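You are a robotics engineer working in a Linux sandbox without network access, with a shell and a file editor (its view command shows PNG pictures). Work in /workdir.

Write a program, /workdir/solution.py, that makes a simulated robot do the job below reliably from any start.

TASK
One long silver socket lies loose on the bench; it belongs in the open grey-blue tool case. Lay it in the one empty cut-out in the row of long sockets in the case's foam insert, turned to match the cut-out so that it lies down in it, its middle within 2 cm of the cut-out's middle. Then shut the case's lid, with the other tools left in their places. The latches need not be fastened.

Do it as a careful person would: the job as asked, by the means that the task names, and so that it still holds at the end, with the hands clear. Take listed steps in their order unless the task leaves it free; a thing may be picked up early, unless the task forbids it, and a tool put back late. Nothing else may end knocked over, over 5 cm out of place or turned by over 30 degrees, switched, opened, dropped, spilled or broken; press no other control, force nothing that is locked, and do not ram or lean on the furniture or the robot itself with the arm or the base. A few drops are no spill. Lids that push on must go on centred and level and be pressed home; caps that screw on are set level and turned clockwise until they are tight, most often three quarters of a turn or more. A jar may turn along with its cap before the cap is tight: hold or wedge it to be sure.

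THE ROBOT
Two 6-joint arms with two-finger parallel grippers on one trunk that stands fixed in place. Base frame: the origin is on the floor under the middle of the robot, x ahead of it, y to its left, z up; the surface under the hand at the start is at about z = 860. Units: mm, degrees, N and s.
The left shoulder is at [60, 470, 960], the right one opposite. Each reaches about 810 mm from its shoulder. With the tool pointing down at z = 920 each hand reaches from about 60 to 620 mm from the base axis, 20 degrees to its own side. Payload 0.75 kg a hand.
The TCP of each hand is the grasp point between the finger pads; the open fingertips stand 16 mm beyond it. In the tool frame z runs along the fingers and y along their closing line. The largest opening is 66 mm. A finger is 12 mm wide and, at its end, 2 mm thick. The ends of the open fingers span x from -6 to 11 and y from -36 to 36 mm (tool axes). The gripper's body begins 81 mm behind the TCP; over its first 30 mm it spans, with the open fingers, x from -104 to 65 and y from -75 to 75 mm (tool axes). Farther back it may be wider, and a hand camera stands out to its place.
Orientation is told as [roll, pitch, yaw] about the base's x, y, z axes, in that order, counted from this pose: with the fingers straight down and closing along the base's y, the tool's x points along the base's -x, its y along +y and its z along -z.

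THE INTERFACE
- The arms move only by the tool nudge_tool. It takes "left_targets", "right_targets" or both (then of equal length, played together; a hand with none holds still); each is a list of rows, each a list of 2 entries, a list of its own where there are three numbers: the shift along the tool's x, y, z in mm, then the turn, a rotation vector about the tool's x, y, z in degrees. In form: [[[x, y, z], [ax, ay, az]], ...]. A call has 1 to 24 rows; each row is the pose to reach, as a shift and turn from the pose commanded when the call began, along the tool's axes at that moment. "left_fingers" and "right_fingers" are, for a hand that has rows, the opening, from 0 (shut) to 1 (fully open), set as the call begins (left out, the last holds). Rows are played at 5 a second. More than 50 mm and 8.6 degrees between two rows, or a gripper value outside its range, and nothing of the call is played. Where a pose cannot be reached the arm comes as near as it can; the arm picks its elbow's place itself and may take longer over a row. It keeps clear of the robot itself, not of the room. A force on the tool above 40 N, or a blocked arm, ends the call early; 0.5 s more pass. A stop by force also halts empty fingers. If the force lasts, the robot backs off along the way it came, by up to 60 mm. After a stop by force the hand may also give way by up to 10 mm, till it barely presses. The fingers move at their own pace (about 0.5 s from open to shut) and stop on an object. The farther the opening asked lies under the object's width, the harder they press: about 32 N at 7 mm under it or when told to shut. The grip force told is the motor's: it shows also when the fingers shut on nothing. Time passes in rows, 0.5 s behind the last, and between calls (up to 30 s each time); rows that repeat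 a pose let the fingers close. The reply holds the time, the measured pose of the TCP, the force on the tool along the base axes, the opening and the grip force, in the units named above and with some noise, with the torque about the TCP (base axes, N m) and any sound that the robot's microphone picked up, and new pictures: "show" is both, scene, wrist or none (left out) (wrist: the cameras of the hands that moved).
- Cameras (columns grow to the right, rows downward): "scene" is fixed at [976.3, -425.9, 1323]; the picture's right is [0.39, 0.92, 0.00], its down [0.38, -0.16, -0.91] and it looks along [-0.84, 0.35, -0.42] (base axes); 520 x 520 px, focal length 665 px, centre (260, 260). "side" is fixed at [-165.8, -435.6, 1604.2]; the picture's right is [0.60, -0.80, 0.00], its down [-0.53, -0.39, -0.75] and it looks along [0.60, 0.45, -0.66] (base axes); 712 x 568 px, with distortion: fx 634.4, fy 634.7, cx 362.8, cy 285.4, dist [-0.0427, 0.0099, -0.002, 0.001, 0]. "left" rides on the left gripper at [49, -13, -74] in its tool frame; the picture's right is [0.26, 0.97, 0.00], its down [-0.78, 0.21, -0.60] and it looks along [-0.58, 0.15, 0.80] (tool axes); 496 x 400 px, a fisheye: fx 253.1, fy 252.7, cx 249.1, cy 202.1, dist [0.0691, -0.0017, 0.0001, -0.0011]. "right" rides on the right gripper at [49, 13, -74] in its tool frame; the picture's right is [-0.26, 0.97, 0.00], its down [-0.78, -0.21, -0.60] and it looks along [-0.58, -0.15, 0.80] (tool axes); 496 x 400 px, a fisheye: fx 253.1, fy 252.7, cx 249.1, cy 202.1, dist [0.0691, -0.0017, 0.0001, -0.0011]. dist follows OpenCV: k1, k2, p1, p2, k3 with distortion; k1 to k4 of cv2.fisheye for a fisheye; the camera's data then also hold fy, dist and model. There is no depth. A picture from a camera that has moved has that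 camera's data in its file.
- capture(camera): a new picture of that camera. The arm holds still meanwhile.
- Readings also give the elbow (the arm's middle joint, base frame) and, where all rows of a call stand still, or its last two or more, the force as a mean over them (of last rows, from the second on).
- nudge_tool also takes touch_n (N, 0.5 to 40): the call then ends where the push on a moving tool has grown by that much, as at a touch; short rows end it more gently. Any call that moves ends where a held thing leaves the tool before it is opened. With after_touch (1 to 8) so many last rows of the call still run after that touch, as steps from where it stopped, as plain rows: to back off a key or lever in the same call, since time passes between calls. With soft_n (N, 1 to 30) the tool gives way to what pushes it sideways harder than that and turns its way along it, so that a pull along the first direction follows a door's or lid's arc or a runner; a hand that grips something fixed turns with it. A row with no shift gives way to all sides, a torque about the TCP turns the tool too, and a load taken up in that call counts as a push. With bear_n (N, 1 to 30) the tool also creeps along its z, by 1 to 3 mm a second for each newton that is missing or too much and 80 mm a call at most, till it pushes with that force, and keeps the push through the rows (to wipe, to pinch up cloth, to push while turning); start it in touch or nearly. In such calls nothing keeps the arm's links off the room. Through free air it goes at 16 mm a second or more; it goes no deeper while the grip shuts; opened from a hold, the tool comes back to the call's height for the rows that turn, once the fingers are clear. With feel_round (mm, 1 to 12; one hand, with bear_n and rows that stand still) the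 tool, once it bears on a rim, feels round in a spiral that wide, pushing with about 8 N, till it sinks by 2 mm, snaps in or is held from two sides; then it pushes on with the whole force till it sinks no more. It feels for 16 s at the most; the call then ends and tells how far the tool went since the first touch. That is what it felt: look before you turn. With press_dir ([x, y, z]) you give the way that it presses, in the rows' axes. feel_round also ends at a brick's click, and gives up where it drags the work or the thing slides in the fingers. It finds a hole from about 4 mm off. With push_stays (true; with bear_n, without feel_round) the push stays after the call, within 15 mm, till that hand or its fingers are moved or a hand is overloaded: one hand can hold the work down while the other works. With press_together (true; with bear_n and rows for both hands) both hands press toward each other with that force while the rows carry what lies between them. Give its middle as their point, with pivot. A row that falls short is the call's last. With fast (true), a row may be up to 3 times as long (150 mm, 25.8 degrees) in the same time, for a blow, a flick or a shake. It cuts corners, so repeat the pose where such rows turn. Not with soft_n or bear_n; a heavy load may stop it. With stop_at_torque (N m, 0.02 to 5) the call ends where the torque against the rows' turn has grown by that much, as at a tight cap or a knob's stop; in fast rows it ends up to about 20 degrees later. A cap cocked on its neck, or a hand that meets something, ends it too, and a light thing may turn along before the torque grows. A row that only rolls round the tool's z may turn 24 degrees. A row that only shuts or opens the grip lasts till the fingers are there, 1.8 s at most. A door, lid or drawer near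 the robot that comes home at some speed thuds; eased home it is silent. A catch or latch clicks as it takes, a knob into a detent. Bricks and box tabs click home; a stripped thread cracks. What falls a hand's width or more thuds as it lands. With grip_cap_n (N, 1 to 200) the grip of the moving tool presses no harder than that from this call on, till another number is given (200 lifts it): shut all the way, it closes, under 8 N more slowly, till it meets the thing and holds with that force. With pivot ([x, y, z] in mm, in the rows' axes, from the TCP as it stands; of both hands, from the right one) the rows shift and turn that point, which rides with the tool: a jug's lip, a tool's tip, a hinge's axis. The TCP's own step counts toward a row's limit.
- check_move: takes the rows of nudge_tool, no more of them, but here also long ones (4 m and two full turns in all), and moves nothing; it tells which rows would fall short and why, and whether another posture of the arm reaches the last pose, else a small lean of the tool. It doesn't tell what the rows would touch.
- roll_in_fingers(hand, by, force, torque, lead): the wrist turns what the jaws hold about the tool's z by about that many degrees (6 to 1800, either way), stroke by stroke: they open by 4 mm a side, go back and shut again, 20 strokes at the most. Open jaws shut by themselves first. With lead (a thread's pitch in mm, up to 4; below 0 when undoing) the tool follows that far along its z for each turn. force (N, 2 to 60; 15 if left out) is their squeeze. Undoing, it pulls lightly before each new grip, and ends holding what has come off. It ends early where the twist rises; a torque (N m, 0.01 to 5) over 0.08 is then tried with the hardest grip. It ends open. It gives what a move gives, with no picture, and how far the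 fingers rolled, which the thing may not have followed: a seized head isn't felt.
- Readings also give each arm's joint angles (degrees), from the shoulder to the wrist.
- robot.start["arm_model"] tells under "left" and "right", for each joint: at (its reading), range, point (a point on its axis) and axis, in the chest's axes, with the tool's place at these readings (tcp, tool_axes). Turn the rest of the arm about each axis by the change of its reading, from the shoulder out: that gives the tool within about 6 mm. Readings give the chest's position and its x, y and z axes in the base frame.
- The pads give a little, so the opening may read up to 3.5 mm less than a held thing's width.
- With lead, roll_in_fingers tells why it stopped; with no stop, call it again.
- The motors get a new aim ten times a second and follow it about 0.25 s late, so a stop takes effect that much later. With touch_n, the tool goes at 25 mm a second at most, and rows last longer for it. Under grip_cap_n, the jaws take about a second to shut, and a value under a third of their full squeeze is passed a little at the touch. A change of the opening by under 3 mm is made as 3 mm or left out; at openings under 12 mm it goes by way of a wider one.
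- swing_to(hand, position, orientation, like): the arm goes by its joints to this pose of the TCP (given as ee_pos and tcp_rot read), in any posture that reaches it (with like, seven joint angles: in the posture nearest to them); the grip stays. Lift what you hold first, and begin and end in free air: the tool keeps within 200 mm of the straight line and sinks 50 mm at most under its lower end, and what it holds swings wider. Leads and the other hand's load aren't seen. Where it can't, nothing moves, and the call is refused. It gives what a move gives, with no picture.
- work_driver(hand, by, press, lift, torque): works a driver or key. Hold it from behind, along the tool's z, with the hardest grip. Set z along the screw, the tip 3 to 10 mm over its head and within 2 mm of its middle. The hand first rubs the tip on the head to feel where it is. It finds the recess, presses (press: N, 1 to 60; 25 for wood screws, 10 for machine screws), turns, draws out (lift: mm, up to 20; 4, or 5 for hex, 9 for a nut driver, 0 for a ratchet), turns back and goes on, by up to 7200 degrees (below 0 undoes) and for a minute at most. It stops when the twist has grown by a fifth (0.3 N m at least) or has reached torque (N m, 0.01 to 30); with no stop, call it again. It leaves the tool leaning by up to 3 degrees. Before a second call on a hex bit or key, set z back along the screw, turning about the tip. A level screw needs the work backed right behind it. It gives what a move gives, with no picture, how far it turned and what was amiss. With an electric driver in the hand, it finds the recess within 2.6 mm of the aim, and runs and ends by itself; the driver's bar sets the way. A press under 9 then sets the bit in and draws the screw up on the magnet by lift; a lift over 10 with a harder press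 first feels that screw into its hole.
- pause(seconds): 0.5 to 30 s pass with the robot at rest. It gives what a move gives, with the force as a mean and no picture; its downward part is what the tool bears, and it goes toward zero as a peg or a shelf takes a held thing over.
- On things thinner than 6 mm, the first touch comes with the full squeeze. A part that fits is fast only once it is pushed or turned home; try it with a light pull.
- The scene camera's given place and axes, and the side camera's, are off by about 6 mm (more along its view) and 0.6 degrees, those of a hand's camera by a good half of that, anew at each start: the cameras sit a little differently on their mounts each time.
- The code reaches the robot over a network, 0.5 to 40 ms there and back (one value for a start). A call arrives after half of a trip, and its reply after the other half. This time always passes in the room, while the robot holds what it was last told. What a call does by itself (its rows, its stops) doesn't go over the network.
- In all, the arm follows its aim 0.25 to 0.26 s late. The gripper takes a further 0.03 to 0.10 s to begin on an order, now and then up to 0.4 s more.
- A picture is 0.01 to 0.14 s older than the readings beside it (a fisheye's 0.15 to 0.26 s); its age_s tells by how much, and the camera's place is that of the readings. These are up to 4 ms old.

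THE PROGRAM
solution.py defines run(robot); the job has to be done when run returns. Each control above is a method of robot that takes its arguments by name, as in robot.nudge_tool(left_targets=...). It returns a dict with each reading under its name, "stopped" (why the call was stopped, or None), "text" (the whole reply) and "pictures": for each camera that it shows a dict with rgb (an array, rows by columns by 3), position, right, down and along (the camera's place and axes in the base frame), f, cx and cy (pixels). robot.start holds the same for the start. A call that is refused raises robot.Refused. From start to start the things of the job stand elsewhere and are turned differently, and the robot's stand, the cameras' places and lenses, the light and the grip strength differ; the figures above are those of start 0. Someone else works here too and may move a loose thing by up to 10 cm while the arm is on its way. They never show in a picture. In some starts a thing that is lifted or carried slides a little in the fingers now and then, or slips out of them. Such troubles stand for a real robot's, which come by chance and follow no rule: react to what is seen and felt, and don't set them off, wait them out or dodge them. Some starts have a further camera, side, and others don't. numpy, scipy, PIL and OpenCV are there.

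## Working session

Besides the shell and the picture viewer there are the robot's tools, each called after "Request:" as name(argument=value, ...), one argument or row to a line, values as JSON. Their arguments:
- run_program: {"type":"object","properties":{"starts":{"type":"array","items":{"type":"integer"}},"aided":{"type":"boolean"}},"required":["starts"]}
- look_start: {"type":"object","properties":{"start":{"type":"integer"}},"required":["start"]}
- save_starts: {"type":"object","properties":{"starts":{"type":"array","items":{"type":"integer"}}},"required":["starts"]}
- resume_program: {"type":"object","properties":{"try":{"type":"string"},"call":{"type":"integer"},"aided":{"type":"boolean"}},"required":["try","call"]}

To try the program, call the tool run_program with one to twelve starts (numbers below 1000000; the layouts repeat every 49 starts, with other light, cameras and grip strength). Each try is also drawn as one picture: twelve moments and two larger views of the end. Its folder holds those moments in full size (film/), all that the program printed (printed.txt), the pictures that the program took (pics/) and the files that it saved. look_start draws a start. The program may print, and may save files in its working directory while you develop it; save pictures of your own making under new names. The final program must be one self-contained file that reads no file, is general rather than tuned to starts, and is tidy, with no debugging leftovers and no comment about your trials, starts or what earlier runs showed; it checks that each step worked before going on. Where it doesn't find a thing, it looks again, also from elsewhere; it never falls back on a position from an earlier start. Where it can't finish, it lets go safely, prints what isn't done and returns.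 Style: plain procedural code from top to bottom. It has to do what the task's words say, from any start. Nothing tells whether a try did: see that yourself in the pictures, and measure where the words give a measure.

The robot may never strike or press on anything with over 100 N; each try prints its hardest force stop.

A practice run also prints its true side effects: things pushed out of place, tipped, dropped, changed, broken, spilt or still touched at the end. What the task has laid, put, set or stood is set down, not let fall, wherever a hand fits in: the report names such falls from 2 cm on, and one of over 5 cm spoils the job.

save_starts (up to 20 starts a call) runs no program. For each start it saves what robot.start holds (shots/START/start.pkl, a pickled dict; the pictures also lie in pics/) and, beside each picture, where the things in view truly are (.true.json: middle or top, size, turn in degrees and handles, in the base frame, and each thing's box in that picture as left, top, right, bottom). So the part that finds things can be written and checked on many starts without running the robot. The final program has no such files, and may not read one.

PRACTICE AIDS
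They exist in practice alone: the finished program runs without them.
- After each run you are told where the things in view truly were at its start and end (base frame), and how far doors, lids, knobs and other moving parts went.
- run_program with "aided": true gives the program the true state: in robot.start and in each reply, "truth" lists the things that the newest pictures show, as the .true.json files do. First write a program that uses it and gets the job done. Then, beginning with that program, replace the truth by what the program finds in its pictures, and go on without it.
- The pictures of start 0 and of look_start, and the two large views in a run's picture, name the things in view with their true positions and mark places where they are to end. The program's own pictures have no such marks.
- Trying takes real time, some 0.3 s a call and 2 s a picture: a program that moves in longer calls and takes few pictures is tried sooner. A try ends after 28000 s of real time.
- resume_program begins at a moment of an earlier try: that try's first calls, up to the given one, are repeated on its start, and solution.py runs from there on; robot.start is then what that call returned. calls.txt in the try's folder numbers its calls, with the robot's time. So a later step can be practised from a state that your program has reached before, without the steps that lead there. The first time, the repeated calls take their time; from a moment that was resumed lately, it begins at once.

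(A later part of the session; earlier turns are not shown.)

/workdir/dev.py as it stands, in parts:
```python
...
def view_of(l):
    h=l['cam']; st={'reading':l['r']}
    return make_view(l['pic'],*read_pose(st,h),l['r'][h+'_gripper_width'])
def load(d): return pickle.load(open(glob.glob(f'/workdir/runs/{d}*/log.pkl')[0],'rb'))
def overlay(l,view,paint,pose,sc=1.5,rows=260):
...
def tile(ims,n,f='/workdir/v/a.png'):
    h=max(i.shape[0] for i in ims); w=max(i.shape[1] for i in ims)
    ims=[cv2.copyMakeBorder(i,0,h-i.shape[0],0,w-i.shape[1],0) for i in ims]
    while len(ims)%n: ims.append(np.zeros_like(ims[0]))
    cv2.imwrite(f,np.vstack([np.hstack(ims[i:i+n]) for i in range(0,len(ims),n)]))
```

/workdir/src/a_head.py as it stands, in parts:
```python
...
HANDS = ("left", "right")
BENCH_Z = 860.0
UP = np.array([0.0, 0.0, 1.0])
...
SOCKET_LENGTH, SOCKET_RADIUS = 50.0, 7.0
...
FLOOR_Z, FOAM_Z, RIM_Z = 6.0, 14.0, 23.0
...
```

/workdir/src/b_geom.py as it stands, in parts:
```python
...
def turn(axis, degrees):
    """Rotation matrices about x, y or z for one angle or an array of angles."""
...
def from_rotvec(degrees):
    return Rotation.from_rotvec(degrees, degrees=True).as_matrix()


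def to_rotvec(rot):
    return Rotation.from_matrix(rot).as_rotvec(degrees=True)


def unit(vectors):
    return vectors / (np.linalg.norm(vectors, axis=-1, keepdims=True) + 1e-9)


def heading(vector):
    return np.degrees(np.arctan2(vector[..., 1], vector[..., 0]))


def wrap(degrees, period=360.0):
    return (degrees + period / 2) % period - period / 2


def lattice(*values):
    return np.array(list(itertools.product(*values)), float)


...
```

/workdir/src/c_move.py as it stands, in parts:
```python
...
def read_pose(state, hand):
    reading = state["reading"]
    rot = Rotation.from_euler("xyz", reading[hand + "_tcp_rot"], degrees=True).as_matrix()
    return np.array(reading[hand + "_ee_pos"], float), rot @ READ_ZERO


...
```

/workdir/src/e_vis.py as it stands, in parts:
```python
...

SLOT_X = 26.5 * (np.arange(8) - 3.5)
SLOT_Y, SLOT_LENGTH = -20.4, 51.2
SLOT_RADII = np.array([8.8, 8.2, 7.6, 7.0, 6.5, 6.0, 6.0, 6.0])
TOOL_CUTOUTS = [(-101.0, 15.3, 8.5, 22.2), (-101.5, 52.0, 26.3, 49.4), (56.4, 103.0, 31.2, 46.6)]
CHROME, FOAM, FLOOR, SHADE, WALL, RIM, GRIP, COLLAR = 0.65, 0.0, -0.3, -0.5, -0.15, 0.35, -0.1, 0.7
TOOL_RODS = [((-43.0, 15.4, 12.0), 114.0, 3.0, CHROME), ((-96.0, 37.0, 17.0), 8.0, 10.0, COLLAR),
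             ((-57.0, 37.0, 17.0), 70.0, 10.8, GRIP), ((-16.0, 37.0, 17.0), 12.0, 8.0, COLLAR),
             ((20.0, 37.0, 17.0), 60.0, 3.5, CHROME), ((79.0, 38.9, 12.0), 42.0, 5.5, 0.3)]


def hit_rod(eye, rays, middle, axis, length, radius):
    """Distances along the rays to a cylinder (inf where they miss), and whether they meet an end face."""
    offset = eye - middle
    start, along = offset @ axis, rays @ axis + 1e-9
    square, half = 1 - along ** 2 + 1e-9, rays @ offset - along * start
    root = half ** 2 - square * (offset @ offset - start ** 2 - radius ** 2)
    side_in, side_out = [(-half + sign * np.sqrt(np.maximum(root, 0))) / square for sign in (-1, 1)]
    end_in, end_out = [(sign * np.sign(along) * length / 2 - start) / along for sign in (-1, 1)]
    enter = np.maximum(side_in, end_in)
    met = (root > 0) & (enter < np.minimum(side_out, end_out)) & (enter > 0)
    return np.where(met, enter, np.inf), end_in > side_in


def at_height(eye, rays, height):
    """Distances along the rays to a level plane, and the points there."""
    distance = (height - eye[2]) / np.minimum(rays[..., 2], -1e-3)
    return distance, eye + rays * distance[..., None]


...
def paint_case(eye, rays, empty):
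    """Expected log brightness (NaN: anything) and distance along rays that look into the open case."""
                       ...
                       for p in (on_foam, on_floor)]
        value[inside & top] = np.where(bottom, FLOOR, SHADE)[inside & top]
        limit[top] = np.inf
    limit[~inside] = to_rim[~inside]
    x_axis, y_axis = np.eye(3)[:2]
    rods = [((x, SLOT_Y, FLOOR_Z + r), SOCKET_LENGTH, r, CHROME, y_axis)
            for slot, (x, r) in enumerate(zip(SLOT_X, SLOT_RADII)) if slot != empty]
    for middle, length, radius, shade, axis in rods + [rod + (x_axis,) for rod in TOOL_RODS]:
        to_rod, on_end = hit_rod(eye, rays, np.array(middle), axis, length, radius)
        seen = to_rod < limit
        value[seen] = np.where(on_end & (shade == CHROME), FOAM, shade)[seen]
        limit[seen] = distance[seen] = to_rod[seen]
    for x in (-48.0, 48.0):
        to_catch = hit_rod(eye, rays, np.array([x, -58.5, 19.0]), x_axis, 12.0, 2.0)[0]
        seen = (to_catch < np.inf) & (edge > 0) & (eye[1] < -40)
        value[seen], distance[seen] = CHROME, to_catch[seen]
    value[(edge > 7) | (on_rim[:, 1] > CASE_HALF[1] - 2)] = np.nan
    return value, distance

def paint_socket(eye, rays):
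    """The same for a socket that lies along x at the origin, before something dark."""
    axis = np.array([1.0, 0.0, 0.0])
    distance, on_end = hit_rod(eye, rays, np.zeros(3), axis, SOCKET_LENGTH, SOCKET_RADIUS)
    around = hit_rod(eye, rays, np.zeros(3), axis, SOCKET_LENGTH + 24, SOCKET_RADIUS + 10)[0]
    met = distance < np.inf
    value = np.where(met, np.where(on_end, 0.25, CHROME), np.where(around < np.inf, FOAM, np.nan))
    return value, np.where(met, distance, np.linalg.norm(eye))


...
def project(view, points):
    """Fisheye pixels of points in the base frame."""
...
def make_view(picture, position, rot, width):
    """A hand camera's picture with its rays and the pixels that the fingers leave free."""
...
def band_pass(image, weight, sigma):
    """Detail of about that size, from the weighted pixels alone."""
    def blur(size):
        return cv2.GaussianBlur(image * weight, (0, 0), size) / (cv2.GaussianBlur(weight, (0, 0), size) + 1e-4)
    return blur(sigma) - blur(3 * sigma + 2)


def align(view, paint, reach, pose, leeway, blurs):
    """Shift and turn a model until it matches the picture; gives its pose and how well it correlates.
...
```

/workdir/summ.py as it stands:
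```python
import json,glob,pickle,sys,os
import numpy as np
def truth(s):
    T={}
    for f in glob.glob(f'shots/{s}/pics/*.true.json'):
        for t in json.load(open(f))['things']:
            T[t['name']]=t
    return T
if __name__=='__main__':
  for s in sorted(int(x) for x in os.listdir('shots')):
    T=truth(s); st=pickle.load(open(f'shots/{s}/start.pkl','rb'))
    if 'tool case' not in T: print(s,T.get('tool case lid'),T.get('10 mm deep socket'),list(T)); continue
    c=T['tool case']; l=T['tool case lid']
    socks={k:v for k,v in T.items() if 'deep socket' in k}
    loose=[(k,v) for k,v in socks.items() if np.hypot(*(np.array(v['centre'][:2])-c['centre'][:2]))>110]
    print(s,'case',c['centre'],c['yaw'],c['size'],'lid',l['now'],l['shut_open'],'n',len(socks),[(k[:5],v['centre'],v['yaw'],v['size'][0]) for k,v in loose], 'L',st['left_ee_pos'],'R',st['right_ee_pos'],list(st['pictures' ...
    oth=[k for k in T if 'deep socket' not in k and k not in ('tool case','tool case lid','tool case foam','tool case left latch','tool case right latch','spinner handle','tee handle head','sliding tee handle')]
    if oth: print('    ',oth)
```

View /workdir/v/a.png

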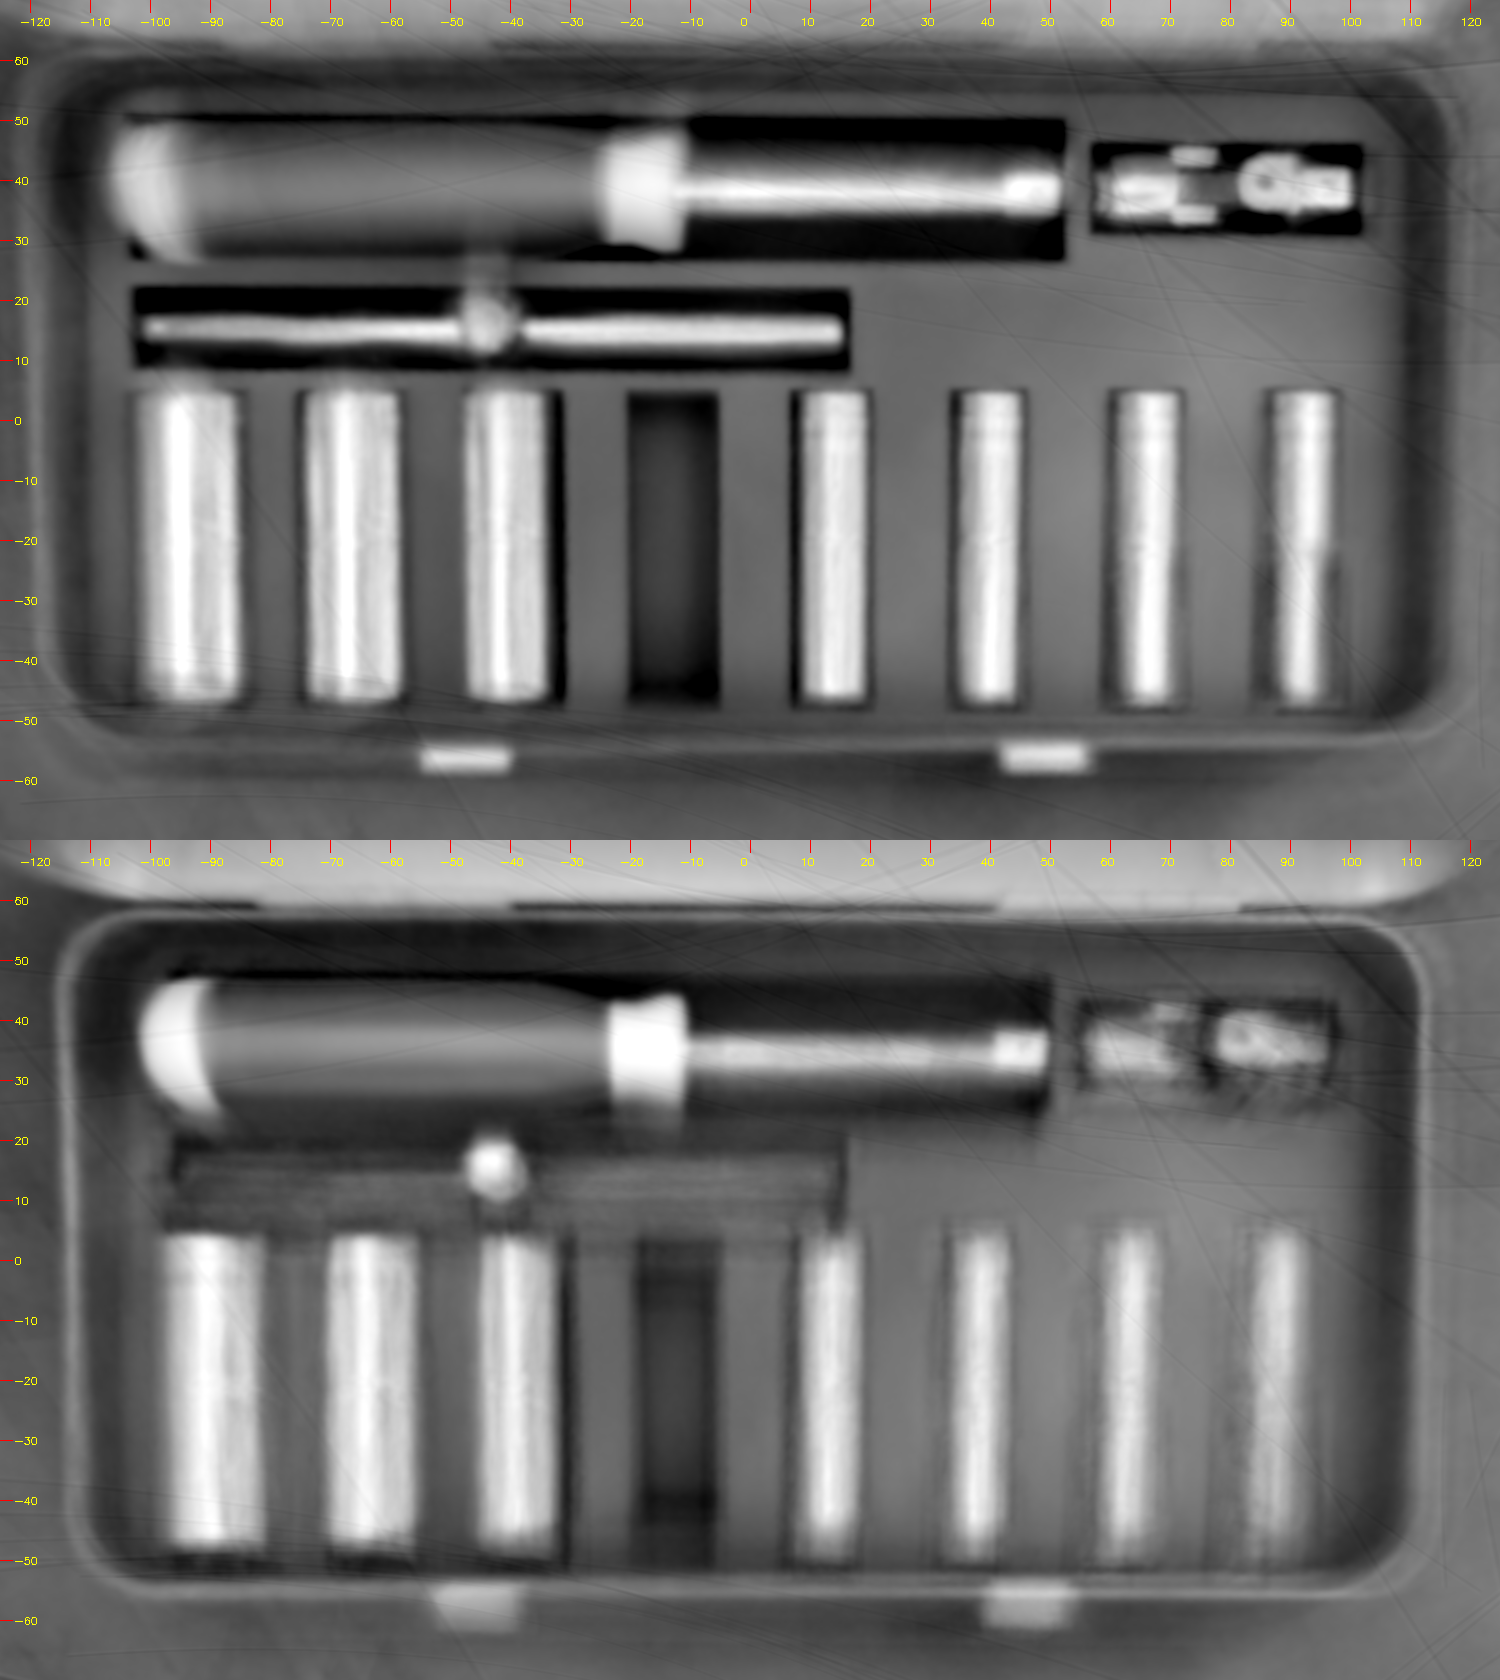

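```bash
cd /workdir && python - <<'E'
from summ import truth
T=truth(5)
for k,v in (T.items() if isinstance(T,dict) else [(x['name'],x) for x in T]):
    print(k,v.get('centre'),v.get('size'),v.get('yaw'))
E
cat > cal.py <<'E'
from dev import *
import dev, copy
fits=pickle.load(open('fits.pkl','rb')); L={}; V=[]
for d,i,pose,sc in fits:
    if d not in L: L[d]=pickle.load(open(f'runs/{d}/log.pkl','rb'))
    if sc>0.42: V.append([view_of(L[d]['log'][i]),pose])
V=V[::2]+V[1::4]
G=dev.__dict__
P=dict(FOAM_Z=14.,RIM_Z=23.,FLOOR_Z=6.,hx=112.,hy=57.,SLOT_Y=-20.4,SLOT_LENGTH=51.2,FLOOR=-.3,SHADE=-.5,WALL=-.15,RIM=.35)
for k,r in enumerate(SLOT_RADII): P[f'r{k}']=r; P[f'x{k}']=SLOT_X[k]
for k,c in enumerate(TOOL_CUTOUTS):
    for j in range(4): P[f'c{k}{j}']=c[j]
RODS=TOOL_RODS+[((-43.,15.4,16.),9.,5.,.5)]
for k,(m,l,r,s) in enumerate(RODS):
    for j in range(3): P[f'm{k}{j}']=m[j]
    P[f'l{k}']=l;P[f'rr{k}']=r;P[f's{k}']=s+1e-4
def setp(P):
    for k in ('FOAM_Z','RIM_Z','FLOOR_Z','SLOT_Y','SLOT_LENGTH','FLOOR','SHADE','WALL','RIM'): G[k]=P[k]
    G['CASE_HALF']=np.array([P['hx'],P['hy']]); G['SLOT_RADII']=np.array([P[f'r{k}'] for k in range(8)]); G['SLOT_X']=np.array([P[f'x{k}'] for k in range(8)])
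    G['TOOL_CUTOUTS']=[tuple(P[f'c{k}{j}'] for j in range(4)) for k in range(3)]
    G['TOOL_RODS']=[(tuple(P[f'm{k}{j}'] for j in range(3)),P[f'l{k}'],P[f'rr{k}'],P[f's{k}']) for k in range(len(RODS))]
paint=lambda e,r:paint_case(e,r,3)
def prep():
    out=[]
    for v,(o,R) in V:
        eye=(v['eye']-o)@R; rays=v['rays']@(v['axes'].T@R)
        near=v['free']&(eye@eye-np.minimum(rays@eye,0)**2<135**2)
        m=np.full(near.shape,np.nan,np.float32); m[near]=paint(eye,rays[near])[0]
        known=~np.isnan(m); l,t,b,h=cv2.boundingRect(known.astype(np.uint8)); box=np.s_[t:t+h,l:l+b]
        known=known[box]; w=known.astype(np.float32); g=v['grey'][box]; lev=np.median(g[known&(m[box]<.1)])
        seen=band_pass(np.clip(g-lev,-.6,.8).astype(np.float32),w,1.0)[known]
        out.append((eye,rays[box][known],known,w,seen/np.linalg.norm(seen)))
    return out
def score(C):
    s=0
    for eye,rays,known,w,seen in C:
        m=np.zeros(known.shape,np.float32); m[known]=np.nan_to_num(paint(eye,rays)[0]); e=band_pass(m,w,1.0)[known]; s+=e@seen/np.linalg.norm(e)
    return s/len(C)
for rnd in range(3):
    setp(P); C=prep(); best=score(C); print('round',rnd,best,flush=True)
    for k in P:
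        if k in('FOAM_Z','SLOT_Y','FLOOR_Z','x3','r3'): continue
        st=(0.1 if k in('FLOOR','SHADE','WALL','RIM') or k[0]=='s' else 0.6)*(1 if rnd<1 else .6)
        for sg in (1,-1):
            n=0
            while n<6:
                Q=dict(P); Q[k]+=sg*st; setp(Q); s=score(C)
                if s>best+1e-5: best=s;P=Q;n+=1
                else: break
            if n: break
    setp(P)
    for e in V: e[1]=align(e[0],paint,135,e[1],[30,30,30,6,6,6],(1.5,.8))[0]
    print(best,{k:round(float(x),2) for k,x in P.items()},flush=True)
E
timeout 3000 python cal.py > cal.txt 2>&1 &
sleep 240; cat cal.txt
```

```text
10 mm deep socket [335.0, 200.0, 867.0] [14.0, 14.0, 50.0] -90.0
tool case foam None [200.0, 96.0] -46.0
tool case lid [462.0, -99.0, 933.0] None None
tool case left latch [432.0, -61.0, 1006.0] None None
tool case right latch [499.0, -130.0, 1006.0] None None
11 mm deep socket [350.0, -150.0, 874.0] [15.0, 15.0, 50.0] -46.0
12 mm deep socket [333.0, -132.0, 874.0] [16.0, 16.0, 50.0] -46.0
13 mm deep socket [315.0, -114.0, 875.0] [18.0, 18.0, 50.0] -46.0
9 mm deep socket [388.0, -189.0, 872.0] [13.0, 13.0, 50.0] -46.0
tee handle head [375.0, -124.0, 875.0] None None
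8 mm deep socket [407.0, -208.0, 872.0] [12.0, 12.0, 50.0] -46.0
sliding tee handle [375.0, -124.0, 872.0] [114.0, 6.0, 6.0] -46.0
tool case [394.0, -165.0, 872.0] [224.0, 114.0, 25.0] -46.0
spinner handle [402.0, -122.0, 877.0] [22.0, 22.0, 150.0] -136.0
7 mm deep socket [425.0, -227.0, 872.0] [12.0, 12.0, 50.0] -46.0
6 mm deep socket [444.0, -246.0, 872.0] [12.0, 12.0, 50.0] -46.0
round 0 0.58794284
0.7148378 {'FOAM_Z': 14.0, 'RIM_Z': 23.6, 'FLOOR_Z': 6.0, 'hx': 112.0, 'hy': 56.4, 'SLOT_Y': -20.4, 'SLOT_LENGTH': 50.6, 'FLOOR': -0.7, 'SHADE': -0.9, 'WALL': -0.15, 'RIM': 0.65, 'r0': 7.6, 'x0': -93.35, 'r1': 7.0, 'x1': -66.25, 'r2': 7.0, 'x2': -40.95, 'r3': 7.0, 'x3': -13.25, 'r4': 5.3, 'x4': 14.45, 'r5': 5.4, 'x5': 40.35, 'r6': 5.4, 'x6': 66.85, 'r7': 4.8, 'x7': 93.35, 'c00': -101.6, 'c01': 16.5, 'c02': 8.5, 'c03': 21.6, 'c10': -103.9, 'c11': 52.0, 'c12': 26.9, 'c13': 50.6, 'c20': 56.4, 'c21': 101.8, 'c22': 31.2, 'c23': 46.0, 'm00': -42.4, 'm01': 15.4, 'm02': 12.6, 'l0': 115.2, 'rr0': 2.4, 's0': 0.75, 'm10': -95.4, 'm11': 37.6, 'm12': 18.2, 'l1': 8.6, 'rr1': 10.0, 's1': 0.7, 'm20': -57.6, 'm21': 38.8, 'm22': 13.4, 'l2': 70.0, 'rr2': 10.8, 's2': -0.2, 'm30': -17.2, 'm31': 37.0, 'm32': 18.2, 'l3': 12.0, 'rr3': 8.0, 's3': 0.8, 'm40': 20.0, 'm41': 37.0, 'm42': 17.0, 'l4': 60.6, 'rr4': 2.9, 's4': 0.85, 'm50': 78.4, 'm51': 39.5, 'm52': 12.6, 'l5': 40.2, 'rr5': 4.9, 's5': 0.4, 'm60': -43.0, 'm61': 15.4, 'm62': 19.6, 'l6': 7.8, 'rr6': 5.0, 's6': 0.8}
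round 1 0.74110234
```

```bash
cd /workdir && sleep 200; tail -n 2 cal.txt; cat > t2.py <<'E'
from dev import *
ims=[]
for s in (1,9,16,21):
    D=load(f'006_start{s}')
    S=np.array({x['name']:x for x in D['start']['truth']}['10 mm deep socket']['centre'])
    for l in D['log']:
        if l['tag']!='socket': continue
        v=view_of(l); p=project(v,S).astype(int)
        im=cv2.copyMakeBorder(l['pic']['rgb'][:,:,::-1],100,100,100,100,0)[p[1]+30:p[1]+170,p[0]+30:p[0]+170]
        ims.append(cv2.resize(im,None,fx=1.7,fy=1.7,interpolation=cv2.INTER_CUBIC))
tile(ims,8)
E
python t2.py
```

```text
0.76797134 {'FOAM_Z': 14.0, 'RIM_Z': 24.32, 'FLOOR_Z': 6.0, 'hx': 112.0, 'hy': 55.68, 'SLOT_Y': -20.4, 'SLOT_LENGTH': 50.6, 'FLOOR': -0.58, 'SHADE': -0.72, 'WALL': -0.09, 'RIM': 0.71, 'r0': 7.24, 'x0': -92.99, 'r1': 7.36, 'x1': -66.25, 'r2': 6.64, 'x2': -41.31, 'r3': 7.0, 'x3': -13.25, 'r4': 5.3, 'x4': 14.45, 'r5': 5.04, 'x5': 40.71, 'r6': 5.04, 'x6': 67.21, 'r7': 4.44, 'x7': 93.71, 'c00': -101.6, 'c01': 16.5, 'c02': 8.5, 'c03': 21.96, 'c10': -103.9, 'c11': 52.36, 'c12': 26.9, 'c13': 50.6, 'c20': 56.4, 'c21': 101.44, 'c22': 30.84, 'c23': 46.0, 'm00': -42.4, 'm01': 15.4, 'm02': 12.6, 'l0': 115.2, 'rr0': 2.04, 's0': 0.69, 'm10': -94.68, 'm11': 37.24, 'm12': 17.12, 'l1': 8.6, 'rr1': 10.0, 's1': 0.76, 'm20': -59.04, 'm21': 38.08, 'm22': 13.4, 'l2': 70.0, 'rr2': 10.8, 's2': -0.14, 'm30': -17.56, 'm31': 37.0, 'm32': 17.84, 'l3': 12.0, 'rr3': 8.0, 's3': 0.8, 'm40': 20.0, 'm41': 36.64, 'm42': 17.36, 'l4': 61.32, 'rr4': 2.9, 's4': 0.73, 'm50': 79.12, 'm51': 39.5, 'm52': 12.96, 'l5': 38.76, 'rr5': 4.54, 's5': 0.4, 'm60': -43.0, 'm61': 15.4, 'm62': 20.68, 'l6': 6.72, 'rr6': 4.64, 's6': 0.74}
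round 2 0.7741673
```

View /workdir/v/a.png

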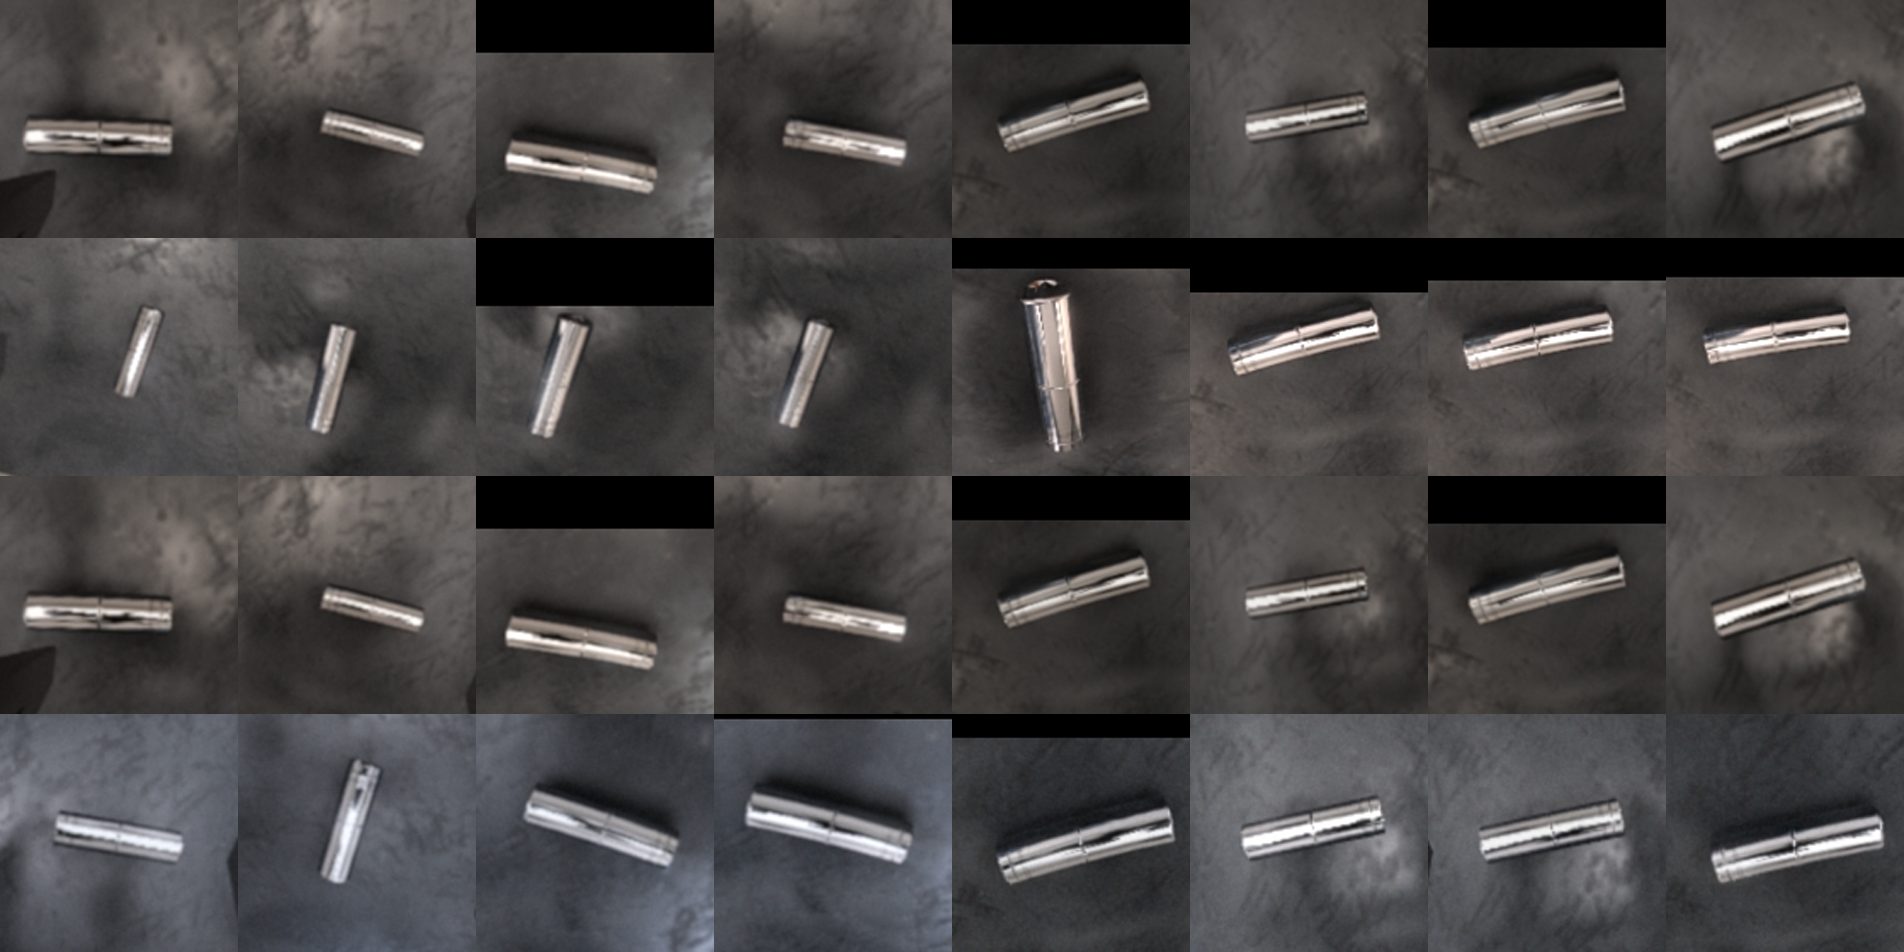

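```bash
cd /workdir && pkill -f cal.py; python - <<'E'
s=open('src/e_vis.py').read()
a=s.index('SLOT_X = '); b=s.index('def at_height')
s=s[:a]+'''SLOT_X = 26.5 * (np.arange(8) - 3.5)
SLOT_Y, SLOT_LENGTH = -20.4, 51.2
SLOT_RADII = np.array([8.8, 8.0, 7.5, 7.0, 6.4, 6.0, 6.0, 6.0])
TOOL_CUTOUTS = [(-101.6, 16.5, 8.5, 22.0), (-103.5, 52.4, 26.9, 50.6), (56.4, 101.5, 31.0, 46.0)]
CHROME, DULL, FOAM, FLOOR, SHADE, WALL, RIM = 0.7, -0.2, 0.0, -0.55, -0.7, -0.1, 0.6
MIRROR_LOW, MIRROR_HIGH = -0.5, 0.0
TOOL_RODS = [((-42.4, 15.4, 12.4), 115.0, 3.0, CHROME), ((-95.0, 37.0, 17.0), 8.5, 10.0, 0.75),
             ((-58.0, 37.5, 15.0), 70.0, 10.8, -0.1), ((-17.5, 37.0, 17.5), 12.0, 8.0, 0.8),
             ((20.0, 36.7, 17.0), 61.0, 3.5, CHROME), ((79.0, 39.3, 12.5), 40.0, 5.0, 0.4),
             ((-43.0, 15.4, 20.5), 7.0, 4.6, 0.75)]


def hit_rod(eye, rays, middle, axis, length, radius):
    """Distances along the rays to a cylinder (inf where they miss), and its shade there if it is of chrome."""
    offset = eye - middle
    start, along = offset @ axis, rays @ axis + 1e-9
    square, half = 1 - along ** 2 + 1e-9, rays @ offset - along * start
    root = half ** 2 - square * (offset @ offset - start ** 2 - radius ** 2)
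    side_in, side_out = [(-half + sign * np.sqrt(np.maximum(root, 0))) / square for sign in (-1, 1)]
    end_in, end_out = [(sign * np.sign(along) * length / 2 - start) / along for sign in (-1, 1)]
    enter = np.maximum(side_in, end_in)
    met = (root > 0) & (enter < np.minimum(side_out, end_out)) & (enter > 0)
    height = offset[2] + side_in * rays[:, 2]
    mirrored = rays[:, 2] + np.where(end_in > side_in, 0, 2 * np.sqrt(np.maximum(root, 0)) * height / radius ** 2)
    return np.where(met, enter, np.inf), np.interp(mirrored, [MIRROR_LOW, MIRROR_HIGH], [DULL, CHROME])


'''+s[b:]
s=s.replace('''        to_rod, on_end = hit_rod(eye, rays, np.array(middle), axis, length, radius)
        seen = to_rod < limit
        value[seen] = np.where(on_end & (shade == CHROME), FOAM, shade)[seen]''','''        to_rod, mirrored = hit_rod(eye, rays, np.array(middle), axis, length, radius)
        seen = to_rod < limit
        value[seen] = mirrored[seen] if shade == CHROME else shade''')
s=s.replace('''    distance, on_end = hit_rod(eye, rays, np.zeros(3), axis, SOCKET_LENGTH, SOCKET_RADIUS)''','''    distance, mirrored = hit_rod(eye, rays, np.zeros(3), axis, SOCKET_LENGTH, SOCKET_RADIUS)''')
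s=s.replace("np.where(met, np.where(on_end, 0.25, CHROME), ","np.where(met, mirrored, ")
open('src/e_vis.py','w').write(s)
s=open('cal.py').read()
s=s.replace("P=dict(FOAM_Z=14.,RIM_Z=23.,FLOOR_Z=6.,hx=112.,hy=57.,SLOT_Y=-20.4,SLOT_LENGTH=51.2,FLOOR=-.3,SHADE=-.5,WALL=-.15,RIM=.35)","P=dict(MIRROR_LOW=-.5,MIRROR_HIGH=0.,DULL=-.2,FOAM_Z=14.,RIM_Z=24.,FLOOR_Z=6.,hx=112.,hy=56.4,SLOT_Y=-20.4,SLOT_LENGTH=51.2,FLOOR=-.55,SHADE=-.7,WALL=-.1,RIM=.6)")
s=s.replace("RODS=TOOL_RODS+[((-43.,15.4,16.),9.,5.,.5)]","RODS=TOOL_RODS").replace("P[f's{k}']=s+1e-4","P[f's{k}']=s")
s=s.replace("for k in ('FOAM_Z','RIM_Z',","for k in ('MIRROR_LOW','MIRROR_HIGH','DULL','FOAM_Z','RIM_Z',")
s=s.replace("if k in('FOAM_Z','SLOT_Y','FLOOR_Z','x3','r3'): continue","if k in('SLOT_Y','FLOOR_Z','s0','s4') or (k[0] in 'xr' and len(k)==2): continue")
s=s.replace("if k in('FLOOR','SHADE','WALL','RIM') or","if k in('MIRROR_LOW','MIRROR_HIGH','DULL','FLOOR','SHADE','WALL','RIM') or")
s=s.replace("for rnd in range(3):\n    setp(P); C","for rnd in range(3):\n    setp(P)\n    for e in V: e[1]=align(e[0],paint,135,e[1],[30,30,30,6,6,6],(1.5,.8))[0]\n    C").replace("    for e in V: e[1]=align(e[0],paint,135,e[1],[30,30,30,6,6,6],(1.5,.8))[0]\n    print(best","    print(best")
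open('cal.py','w').write(s)
E
export OMP_NUM_THREADS=1; timeout 3000 python cal.py > cal.txt 2>&1 &
cd /workdir; cat > src/f_find.py <<'E'
# ---------------------------------------------------------------- finding the things

def top_view(view, height, low, high, step):
    """The picture laid on a level plane: brightness, what of it is seen, and the points."""
    x, y = np.meshgrid(np.arange(low[0], high[0], step), np.arange(low[1], high[1], step))
    points = np.dstack([x, y, np.full(x.shape, height)])
    pixels = project(view, points).astype(np.float32)
    seen = cv2.remap(view["free"].astype(np.float32), pixels, None, cv2.INTER_NEAREST)
    seen *= unit(points - view["eye"])[..., 2] < -0.45
    return cv2.remap(view["grey"], pixels, None, cv2.INTER_LINEAR), seen, points


def case_patterns(step):
    """The open case from straight above, for all the ways that it can be turned."""
    x, y = np.meshgrid(*[np.arange(-125, 126, step)] * 2)
    eye = 3000.0 * UP
    rays = unit(np.dstack([x, y, 0 * x]) - eye).reshape(-1, 3)
    for yaw in range(-180, 180, 6):
        model = paint_case(eye, rays @ turn("z", yaw), None)[0].reshape(x.shape).astype(np.float32)
        weight = np.isfinite(model).astype(np.float32)
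        pattern = band_pass(np.nan_to_num(model), weight, 3.0 / step) * weight
        yield yaw, pattern / np.linalg.norm(pattern)


def fit_case(view, pose, empty, blurs=(5, 3, 1.5, 0.8), leeway=(30, 30, 30, 6, 6, 6)):
    return align(view, lambda eye, rays: paint_case(eye, rays, empty), 135, pose, np.array(leeway), blurs)


def share_seen(view, points):
    pixels = project(view, points).astype(np.float32)[None]
    return cv2.remap(view["free"].astype(np.float32), pixels, None, cv2.INTER_NEAREST).mean()


def darkest_slot(view, pose):
    """Which cut-out of the row is empty, if the picture shows that plainly."""
    levels = []
    for x, radius in zip(SLOT_X, SLOT_RADII):
        points = lattice(x + np.array([-2, 0, 2]), SLOT_Y + np.linspace(-16, 16, 9), [FLOOR_Z + 1.5 * radius])
        points = points @ pose[1].T + pose[0]
        grey = cv2.remap(view["grey"], project(view, points).astype(np.float32)[None], None, cv2.INTER_LINEAR)
        levels.append(grey.mean() if share_seen(view, points) > 0.9 else np.inf)
    first, second = np.sort(levels)[:2]
    return int(np.argmin(levels)) if np.isfinite(levels).sum() >= 6 and second - first > 0.25 else None


def search_case(view):
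    """The pose of the case as this camera sees it, its empty cut-out and the quality of the match."""
    step, guesses = 2.5, []
    patterns = list(case_patterns(step))
    for tilt in lattice([-5, 0, 5], [-5, 0, 5], [0]):
        lean = from_rotvec(tilt)
        leaned = dict(view, axes=lean @ view["axes"])
        grey, seen, points = top_view(leaned, BENCH_Z + FOAM_Z + 3, (80, -620), (760, 420), step)
        detail = band_pass(grey, seen, 3.0 / step) * seen
        detail /= np.sqrt(cv2.GaussianBlur(detail ** 2, (0, 0), 25 / step) + 0.003)
        for yaw, pattern in patterns:
            _, match, _, (column, row) = cv2.minMaxLoc(cv2.matchTemplate(detail, pattern, cv2.TM_CCORR))
            middle = points[row + len(pattern) // 2, column + len(pattern) // 2] - (FOAM_Z + 3) * UP
            guesses.append((match, view["eye"] + (middle - view["eye"]) @ lean, lean.T @ turn("z", yaw)))
    guesses.sort(key=lambda guess: -guess[0])
    fits = [fit_case(view, guess[1:], None, (4, 2.5)) for guess in guesses[:4]]
    pose = max(fits, key=lambda fit: fit[1])[0]
    empty = darkest_slot(view, pose)
    pose, score = fit_case(view, pose, empty, (2.5, 1.5, 1.0))
    inside = lattice(np.linspace(-100, 100, 9), np.linspace(-45, 45, 5), [FOAM_Z]) @ pose[1].T + pose[0]
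    return pose, empty, score, share_seen(view, inside)
E
cat > t5.py <<'E'
from dev import *
from summ import truth
def sview(S,h):
    return make_view(S['pictures'][h],*read_pose({'reading':S},h),S[h+'_gripper_width'])
def ev(tag,v,c):
    t=time.time(); pose,empty,sc,sh=search_case(v)
    o=np.array([*c['centre'][:2],860.])
    tsh=share_seen(v,lattice(np.linspace(-100, 100, 9), np.linspace(-45, 45, 5), [FOAM_Z])@turn('z',c['yaw']).T+o)
    E=Rotation.align_vectors([UP],[pose[1][:,2]])[0].as_matrix(); oo=v['tcp']+E@(pose[0]-v['tcp'])
    print(tag,'true share %.2f'%tsh,'| sc %.2f sh %.2f'%(sc,sh),empty,(oo-o).round(),'%.0f'%wrap(heading((E@pose[1])[:,0])-c['yaw']),to_rotvec(E)[:2],'%.1fs'%(time.time()-t),flush=True)
if __name__=='__main__':
  for s in (1,9,16,21,30):
    D=load(f'006_start{s}'); c={x['name']:x for x in D['start']['truth']}['tool case']
    for i,l in enumerate(D['log']):
        if l['tag']=='survey': ev(f'{s} {i}',view_of(l),c)
E
python t5.py
```

```text
1 0 true share 0.78 | sc 0.66 sh 0.78 3 [ 14.  23. -16.] 0 [ 4.  -3.9] 1.1s
1 1 true share 0.56 | sc 0.77 sh 0.64 3 [ 12.  -5. -10.] 3 [-1.  -1.9] 1.1s
1 6 true share 0.89 | sc 0.80 sh 0.98 3 [-12.   6. -13.] 3 [ 1.  -2.5] 1.2s
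1 7 true share 0.93 | sc 0.74 sh 1.00 3 [ 6. -8. -6.] 4 [-0.4 -4.7] 1.2s
9 0 true share 0.49 | sc 0.32 sh 1.00 None [124. 495.  27.] -59 [-0.9  2.1] 1.1s
9 1 true share 0.16 | sc 0.35 sh 1.00 None [108. 490.  28.] -60 [0.9 2.8] 1.1s
9 6 true share 1.00 | sc 0.71 sh 1.00 3 [ 13.  -8. -18.] -3 [2.7 2.2] 1.2s
9 7 true share 1.00 | sc 0.77 sh 1.00 3 [ -6. -26.  -6.] -4 [0.3 2.7] 1.1s
16 0 true share 0.78 | sc 0.66 sh 0.78 3 [ 14.  23. -16.] 0 [ 4.  -3.9] 1.2s
16 1 true share 0.56 | sc 0.77 sh 0.64 3 [ 12.  -5. -10.] 3 [-1.  -1.9] 1.2s
16 6 true share 0.89 | sc 0.80 sh 0.98 3 [-12.   6. -13.] 3 [ 1.  -2.5] 1.3s
16 7 true share 0.93 | sc 0.74 sh 1.00 3 [ 6. -8. -6.] 4 [-0.4 -4.7] 1.4s
21 0 true share 0.69 | sc 0.60 sh 0.76 None [ 2. -8.  3.] -1 [-2.1  1.6] 1.1s
21 1 true share 0.42 | sc 0.67 sh 0.44 3 [22.  7.  1.] -1 [ 0.8 -3. ] 1.1s
21 6 true share 1.00 | sc 0.72 sh 1.00 3 [2. 3. 2.] 2 [-1.4 -0.5] 1.3s
21 7 true share 1.00 | sc 0.70 sh 1.00 3 [11.  9.  9.] 0 [ 0.1 -2.6] 1.3s
30 0 true share 0.33 | sc 0.73 sh 0.40 None [ -2. -13.   5.] 1 [-3.7  1.9] 1.2s
30 1 true share 0.56 | sc 0.73 sh 0.60 None [ 0.  4. -9.] 1 [-0.2  1.4] 1.4s
30 6 true share 0.84 | sc 0.76 sh 0.76 None [-7. -6. -7.] -2 [-1.9 -1.7] 1.4s
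30 7 true share 0.84 | sc 0.74 sh 0.73 None [ 0. -5. -6.] -0 [-0.7 -2.3] 1.4s
```

```bash
cd /workdir && sed -i "s#glob.glob(f'/workdir/runs/{d}\*/log.pkl')\[0\]#f'/workdir/runs/{d}/log.pkl'#" dev.py && cat > t6.py <<'E'
from t5 import *
for s in range(35):
    S=pickle.load(open(f'shots/{s}/start.pkl','rb')); T=truth(s); T=T if isinstance(T,dict) else {x['name']:x for x in T}
    c=T.get('tool case',{'centre':[332,-163],'yaw':-101})
    for h in HANDS: ev(f'{s} {h[0]}',sview(S,h),c)
E
python t6.py | cut -c1-75 | paste - - ; cat cal.txt
```

```text
0 l true share 0.36 | sc 0.72 sh 0.42 None [ -8. -18.  13.] -1 [ 1.2 -1.7] 	0 r true share 0.71 | sc 0.60 sh 0.73 None [14. 14. 13.] -3 [ 4.8 -0.1] 1.4
1 l true share 0.00 | sc 0.45 sh 0.22 None [197. 549.  -3.] -60 [-2.5  3.3]	1 r true share 0.91 | sc 0.76 sh 0.91 3 [ 3. 15.  8.] -3 [3.7 0.2] 1.3s
2 l true share 0.00 | sc 0.20 sh 0.76 None [-81. 549.  23.] 112 [ 0.8 -1.5]	2 r true share 0.78 | sc 0.77 sh 0.87 3 [ 18. -10.  -2.] -1 [ 1.9 -2.8] 1.2
3 l true share 0.33 | sc 0.84 sh 0.29 None [  6. -14.  10.] -1 [-5.5  1.7] 	3 r true share 0.62 | sc 0.66 sh 0.64 None [-17.  -2. -15.] 4 [-3.3 -0.9] 1
4 l true share 0.36 | sc 0.72 sh 0.42 None [  1. -10.   8.] -3 [-4.1 -1.9] 	4 r true share 0.69 | sc 0.68 sh 0.60 None [-11.  16. -13.] 1 [0.  2.5] 1.4
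5 l true share 0.38 | sc 0.74 sh 0.31 None [8. 2. 2.] 6 [-1.4  1.1] 1.2s	5 r true share 0.96 | sc 0.78 sh 0.89 3 [ 5. 16. -5.] 2 [-0.6  0.4] 1.4s
6 l true share 0.00 | sc 0.26 sh 0.62 None [ 90. 364.   3.] -81 [-5.2 -6.9]	6 r true share 0.84 | sc 0.72 sh 0.89 3 [ 4. 18.  5.] 1 [ 2.3 -3. ] 1.4s
7 l true share 0.47 | sc 0.65 sh 0.38 None [ 40.  17. -18.] 2 [ 3.6 -3.9] 1	7 r true share 0.36 | sc 0.60 sh 0.56 None [  2. -51.  -7.] -1 [-2.6 -1.3] 
8 l true share 0.00 | sc 0.47 sh 0.38 None [-25. 323. -25.] -55 [10.6  4.5]	8 r true share 1.00 | sc 0.82 sh 1.00 3 [ 2. 15. -0.] 1 [3.3 0.8] 1.5s
9 l true share 0.00 | sc 0.24 sh 0.60 None [ 30. 409.  14.] 57 [-6.8 -5.8] 	9 r true share 0.69 | sc 0.69 sh 0.71 3 [10.  5. -4.] -2 [ 4.4 -1.8] 1.4s
10 l true share 0.00 | sc 0.27 sh 0.76 None [-15. 446. -71.] 127 [7.6 0.8] 	10 r true share 1.00 | sc 0.82 sh 1.00 3 [ 3. 13. -7.] 3 [1.9 4. ] 1.4s
11 l true share 0.00 | sc 0.36 sh 0.69 None [-36. 511. -33.] -65 [10.4 -2.1	11 r true share 0.93 | sc 0.82 sh 0.91 3 [-2.  3. -4.] -1 [-0.2  1.4] 1.3s
12 l true share 0.04 | sc 0.37 sh 1.00 1 [174. 321.  23.] -106 [0.3 4.2] 1.	12 r true share 0.80 | sc 0.76 sh 0.87 3 [11. 10. -0.] 3 [-0.3 -5.7] 1.5s
13 l true share 0.00 | sc 0.24 sh 0.80 None [ 64. 403. -37.] -173 [ 2.1 -5.	13 r true share 0.91 | sc 0.83 sh 0.89 3 [-30.  23.  -0.] -0 [5.4 6.8] 1.4s
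14 l true share 0.00 | sc 0.43 sh 0.18 None [128. 521.  -6.] 29 [-3.8 -6. ]	14 r true share 0.69 | sc 0.74 sh 0.67 3 [-13.  -4. -10.] -0 [3.2 4. ] 1.4s
15 l true share 0.00 | sc 0.15 sh 0.62 None [ 37. 467.  33.] -79 [-1.3  4. 	15 r true share 0.98 | sc 0.83 sh 0.96 3 [-1. -1. -0.] -2 [2.1 1.1] 1.5s
16 l true share 0.20 | sc 0.28 sh 1.00 None [168. 236.   9.] 166 [-8.6  4.3	16 r true share 0.56 | sc 0.80 sh 0.56 None [-15.   9.  -2.] 3 [ 0.  -1.5] 
17 l true share 0.00 | sc 0.21 sh 0.69 None [ 15. 445.   1.] -18 [-6.3 -0.8	17 r true share 0.73 | sc 0.77 sh 0.73 None [-20.  25.   9.] -1 [7.  6.5] 1
18 l true share 0.00 | sc 0.25 sh 0.96 None [-218.  192.  -25.] 115 [-0.9 -	18 r true share 0.49 | sc 0.27 sh 0.78 None [-43. -76.  34.] -175 [-9.8 -3.
19 l true share 0.51 | sc 0.70 sh 0.49 3 [ 22.  10. -10.] -1 [ 1.7 -4.4] 1.	19 r true share 0.96 | sc 0.81 sh 0.93 3 [14. -2. -1.] -0 [ 3.1 -1.7] 1.5s
20 l true share 0.47 | sc 0.41 sh 0.67 None [-79. -41.  14.] 0 [-5.9  7. ] 	20 r true share 0.40 | sc 0.79 sh 0.47 None [-20.   7. -15.] 1 [2.5 4.6] 1.
21 l true share 0.11 | sc 0.31 sh 0.78 None [-101.  397.  -43.] 97 [-13.7  	21 r true share 0.53 | sc 0.71 sh 0.53 None [11.  3.  5.] 1 [-0.9 -2.2] 1.4
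22 l true share 0.93 | sc 0.84 sh 0.89 3 [  8.   1. -14.] -2 [0.5 1.3] 1.4s	22 r true share 1.00 | sc 0.83 sh 1.00 3 [-16.  10.   6.] 1 [-0.4  0.6] 1.4
23 l true share 0.00 | sc 0.56 sh 0.11 None [151. 533.   3.] -17 [-5.1 -1.5	23 r true share 0.49 | sc 0.53 sh 0.51 None [44. 20. -1.] 0 [-6.  -9.6] 1.3
24 l true share 0.87 | sc 0.80 sh 0.84 3 [18. 10. -9.] 3 [ 1.9 -2.9] 1.4s	24 r true share 0.71 | sc 0.80 sh 0.69 None [1. 1. 0.] -1 [ 0.3 -1. ] 1.3s
25 l true share 0.00 | sc 0.24 sh 0.44 None [ 12. 492. -59.] 179 [11.6 -2.1	25 r true share 0.27 | sc 0.72 sh 0.27 None [  1.  -5. -11.] -1 [-0.9  1.4]
26 l true share 0.00 | sc 0.30 sh 0.53 None [130. 296.  13.] -77 [ -5.4 -10	26 r true share 0.80 | sc 0.78 sh 0.87 3 [14.  4.  5.] -2 [-1.7 -6.3] 1.5s
27 l true share 0.38 | sc 0.82 sh 0.62 3 [-28. -12.  -4.] -3 [ 1.8 -0.4] 1.	27 r true share 0.91 | sc 0.76 sh 0.96 3 [ 3. 18.  1.] 2 [ 2.4 -3.6] 1.5s
28 l true share 0.00 | sc 0.29 sh 1.00 None [117. 263.  25.] 170 [3.5 1.6] 	28 r true share 0.69 | sc 0.73 sh 0.73 3 [13.  8. 12.] -1 [ 4.6 -2.4] 1.3s
29 l true share 0.44 | sc 0.73 sh 0.42 None [-3. -8. 10.] 3 [-0.2  1.5] 1.2	29 r true share 0.53 | sc 0.64 sh 0.51 None [-4. 12. -2.] -1 [2.2 2.4] 1.2s
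30 l true share 0.87 | sc 0.80 sh 0.80 3 [  8.  10. -22.] -0 [ 2.  -0.4] 1.	30 r true share 0.93 | sc 0.79 sh 1.00 3 [-2. -1. -2.] -1 [-0.7 -3.2] 1.4s
31 l true share 0.69 | sc 0.75 sh 0.71 3 [16.  8. -3.] -1 [-1.1 -3.6] 1.3s	31 r true share 0.73 | sc 0.75 sh 0.71 None [25. -5. -3.] 2 [ 2.  -0.1] 1.3
32 l true share 0.31 | sc 0.25 sh 0.69 None [-56.  -0.   5.] -177 [-0.8  2.	32 r true share 0.78 | sc 0.82 sh 0.82 3 [16. -6. -0.] -0 [ 0.7 -5.3] 1.3s
33 l true share 0.00 | sc 0.31 sh 0.84 None [-19. 454. -80.] 173 [15.6  3.5	33 r true share 0.98 | sc 0.82 sh 0.87 None [-21.  -1.   6.] -2 [ 0.2 -0.7]
34 l true share 0.49 | sc 0.50 sh 0.56 None [-44.   2. -13.] 0 [ 3.3 -0.5] 	34 r true share 0.69 | sc 0.77 sh 0.69 None [-16.  19.  -2.] -2 [6.4 5.7] 1
round 0 0.7445437
0.76656985 {'MIRROR_LOW': -0.3, 'MIRROR_HIGH': 0.1, 'DULL': -0.1, 'FOAM_Z': 13.4, 'RIM_Z': 24.6, 'FLOOR_Z': 6.0, 'hx': 112.6, 'hy': 54.6, 'SLOT_Y': -20.4, 'SLOT_LENGTH': 51.8, 'FLOOR': -0.55, 'SHADE': -0.7, 'WALL': -0.1, 'RIM': 0.7, 'r0': 8.8, 'x0': -92.75, 'r1': 8.0, 'x1': -66.25, 'r2': 7.5, 'x2': -39.75, 'r3': 7.0, 'x3': -13.25, 'r4': 6.4, 'x4': 13.25, 'r5': 6.0, 'x5': 39.75, 'r6': 6.0, 'x6': 66.25, 'r7': 6.0, 'x7': 92.75, 'c00': -102.2, 'c01': 16.5, 'c02': 8.5, 'c03': 22.0, 'c10': -102.9, 'c11': 52.4, 'c12': 26.9, 'c13': 50.6, 'c20': 56.4, 'c21': 102.1, 'c22': 31.0, 'c23': 46.0, 'm00': -42.4, 'm01': 15.4, 'm02': 12.4, 'l0': 114.4, 'rr0': 2.4, 's0': 0.7, 'm10': -94.4, 'm11': 37.0, 'm12': 17.6, 'l1': 8.5, 'rr1': 10.0, 's1': 0.85, 'm20': -59.8, 'm21': 37.5, 'm22': 14.4, 'l2': 70.6, 'rr2': 10.8, 's2': -0.1, 'm30': -18.1, 'm31': 37.0, 'm32': 18.1, 'l3': 12.0, 'rr3': 8.0, 's3': 0.8, 'm40': 19.4, 'm41': 36.7, 'm42': 17.0, 'l4': 61.6, 'rr4': 3.5, 's4': 0.7, 'm50': 79.0, 'm51': 39.3, 'm52': 13.7, 'l5': 38.8, 'rr5': 4.4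, 's5': 0.4, 'm60': -43.6, 'm61': 16.0, 'm62': 21.7, 'l6': 7.0, 'rr6': 4.6, 's6': 0.75}
```

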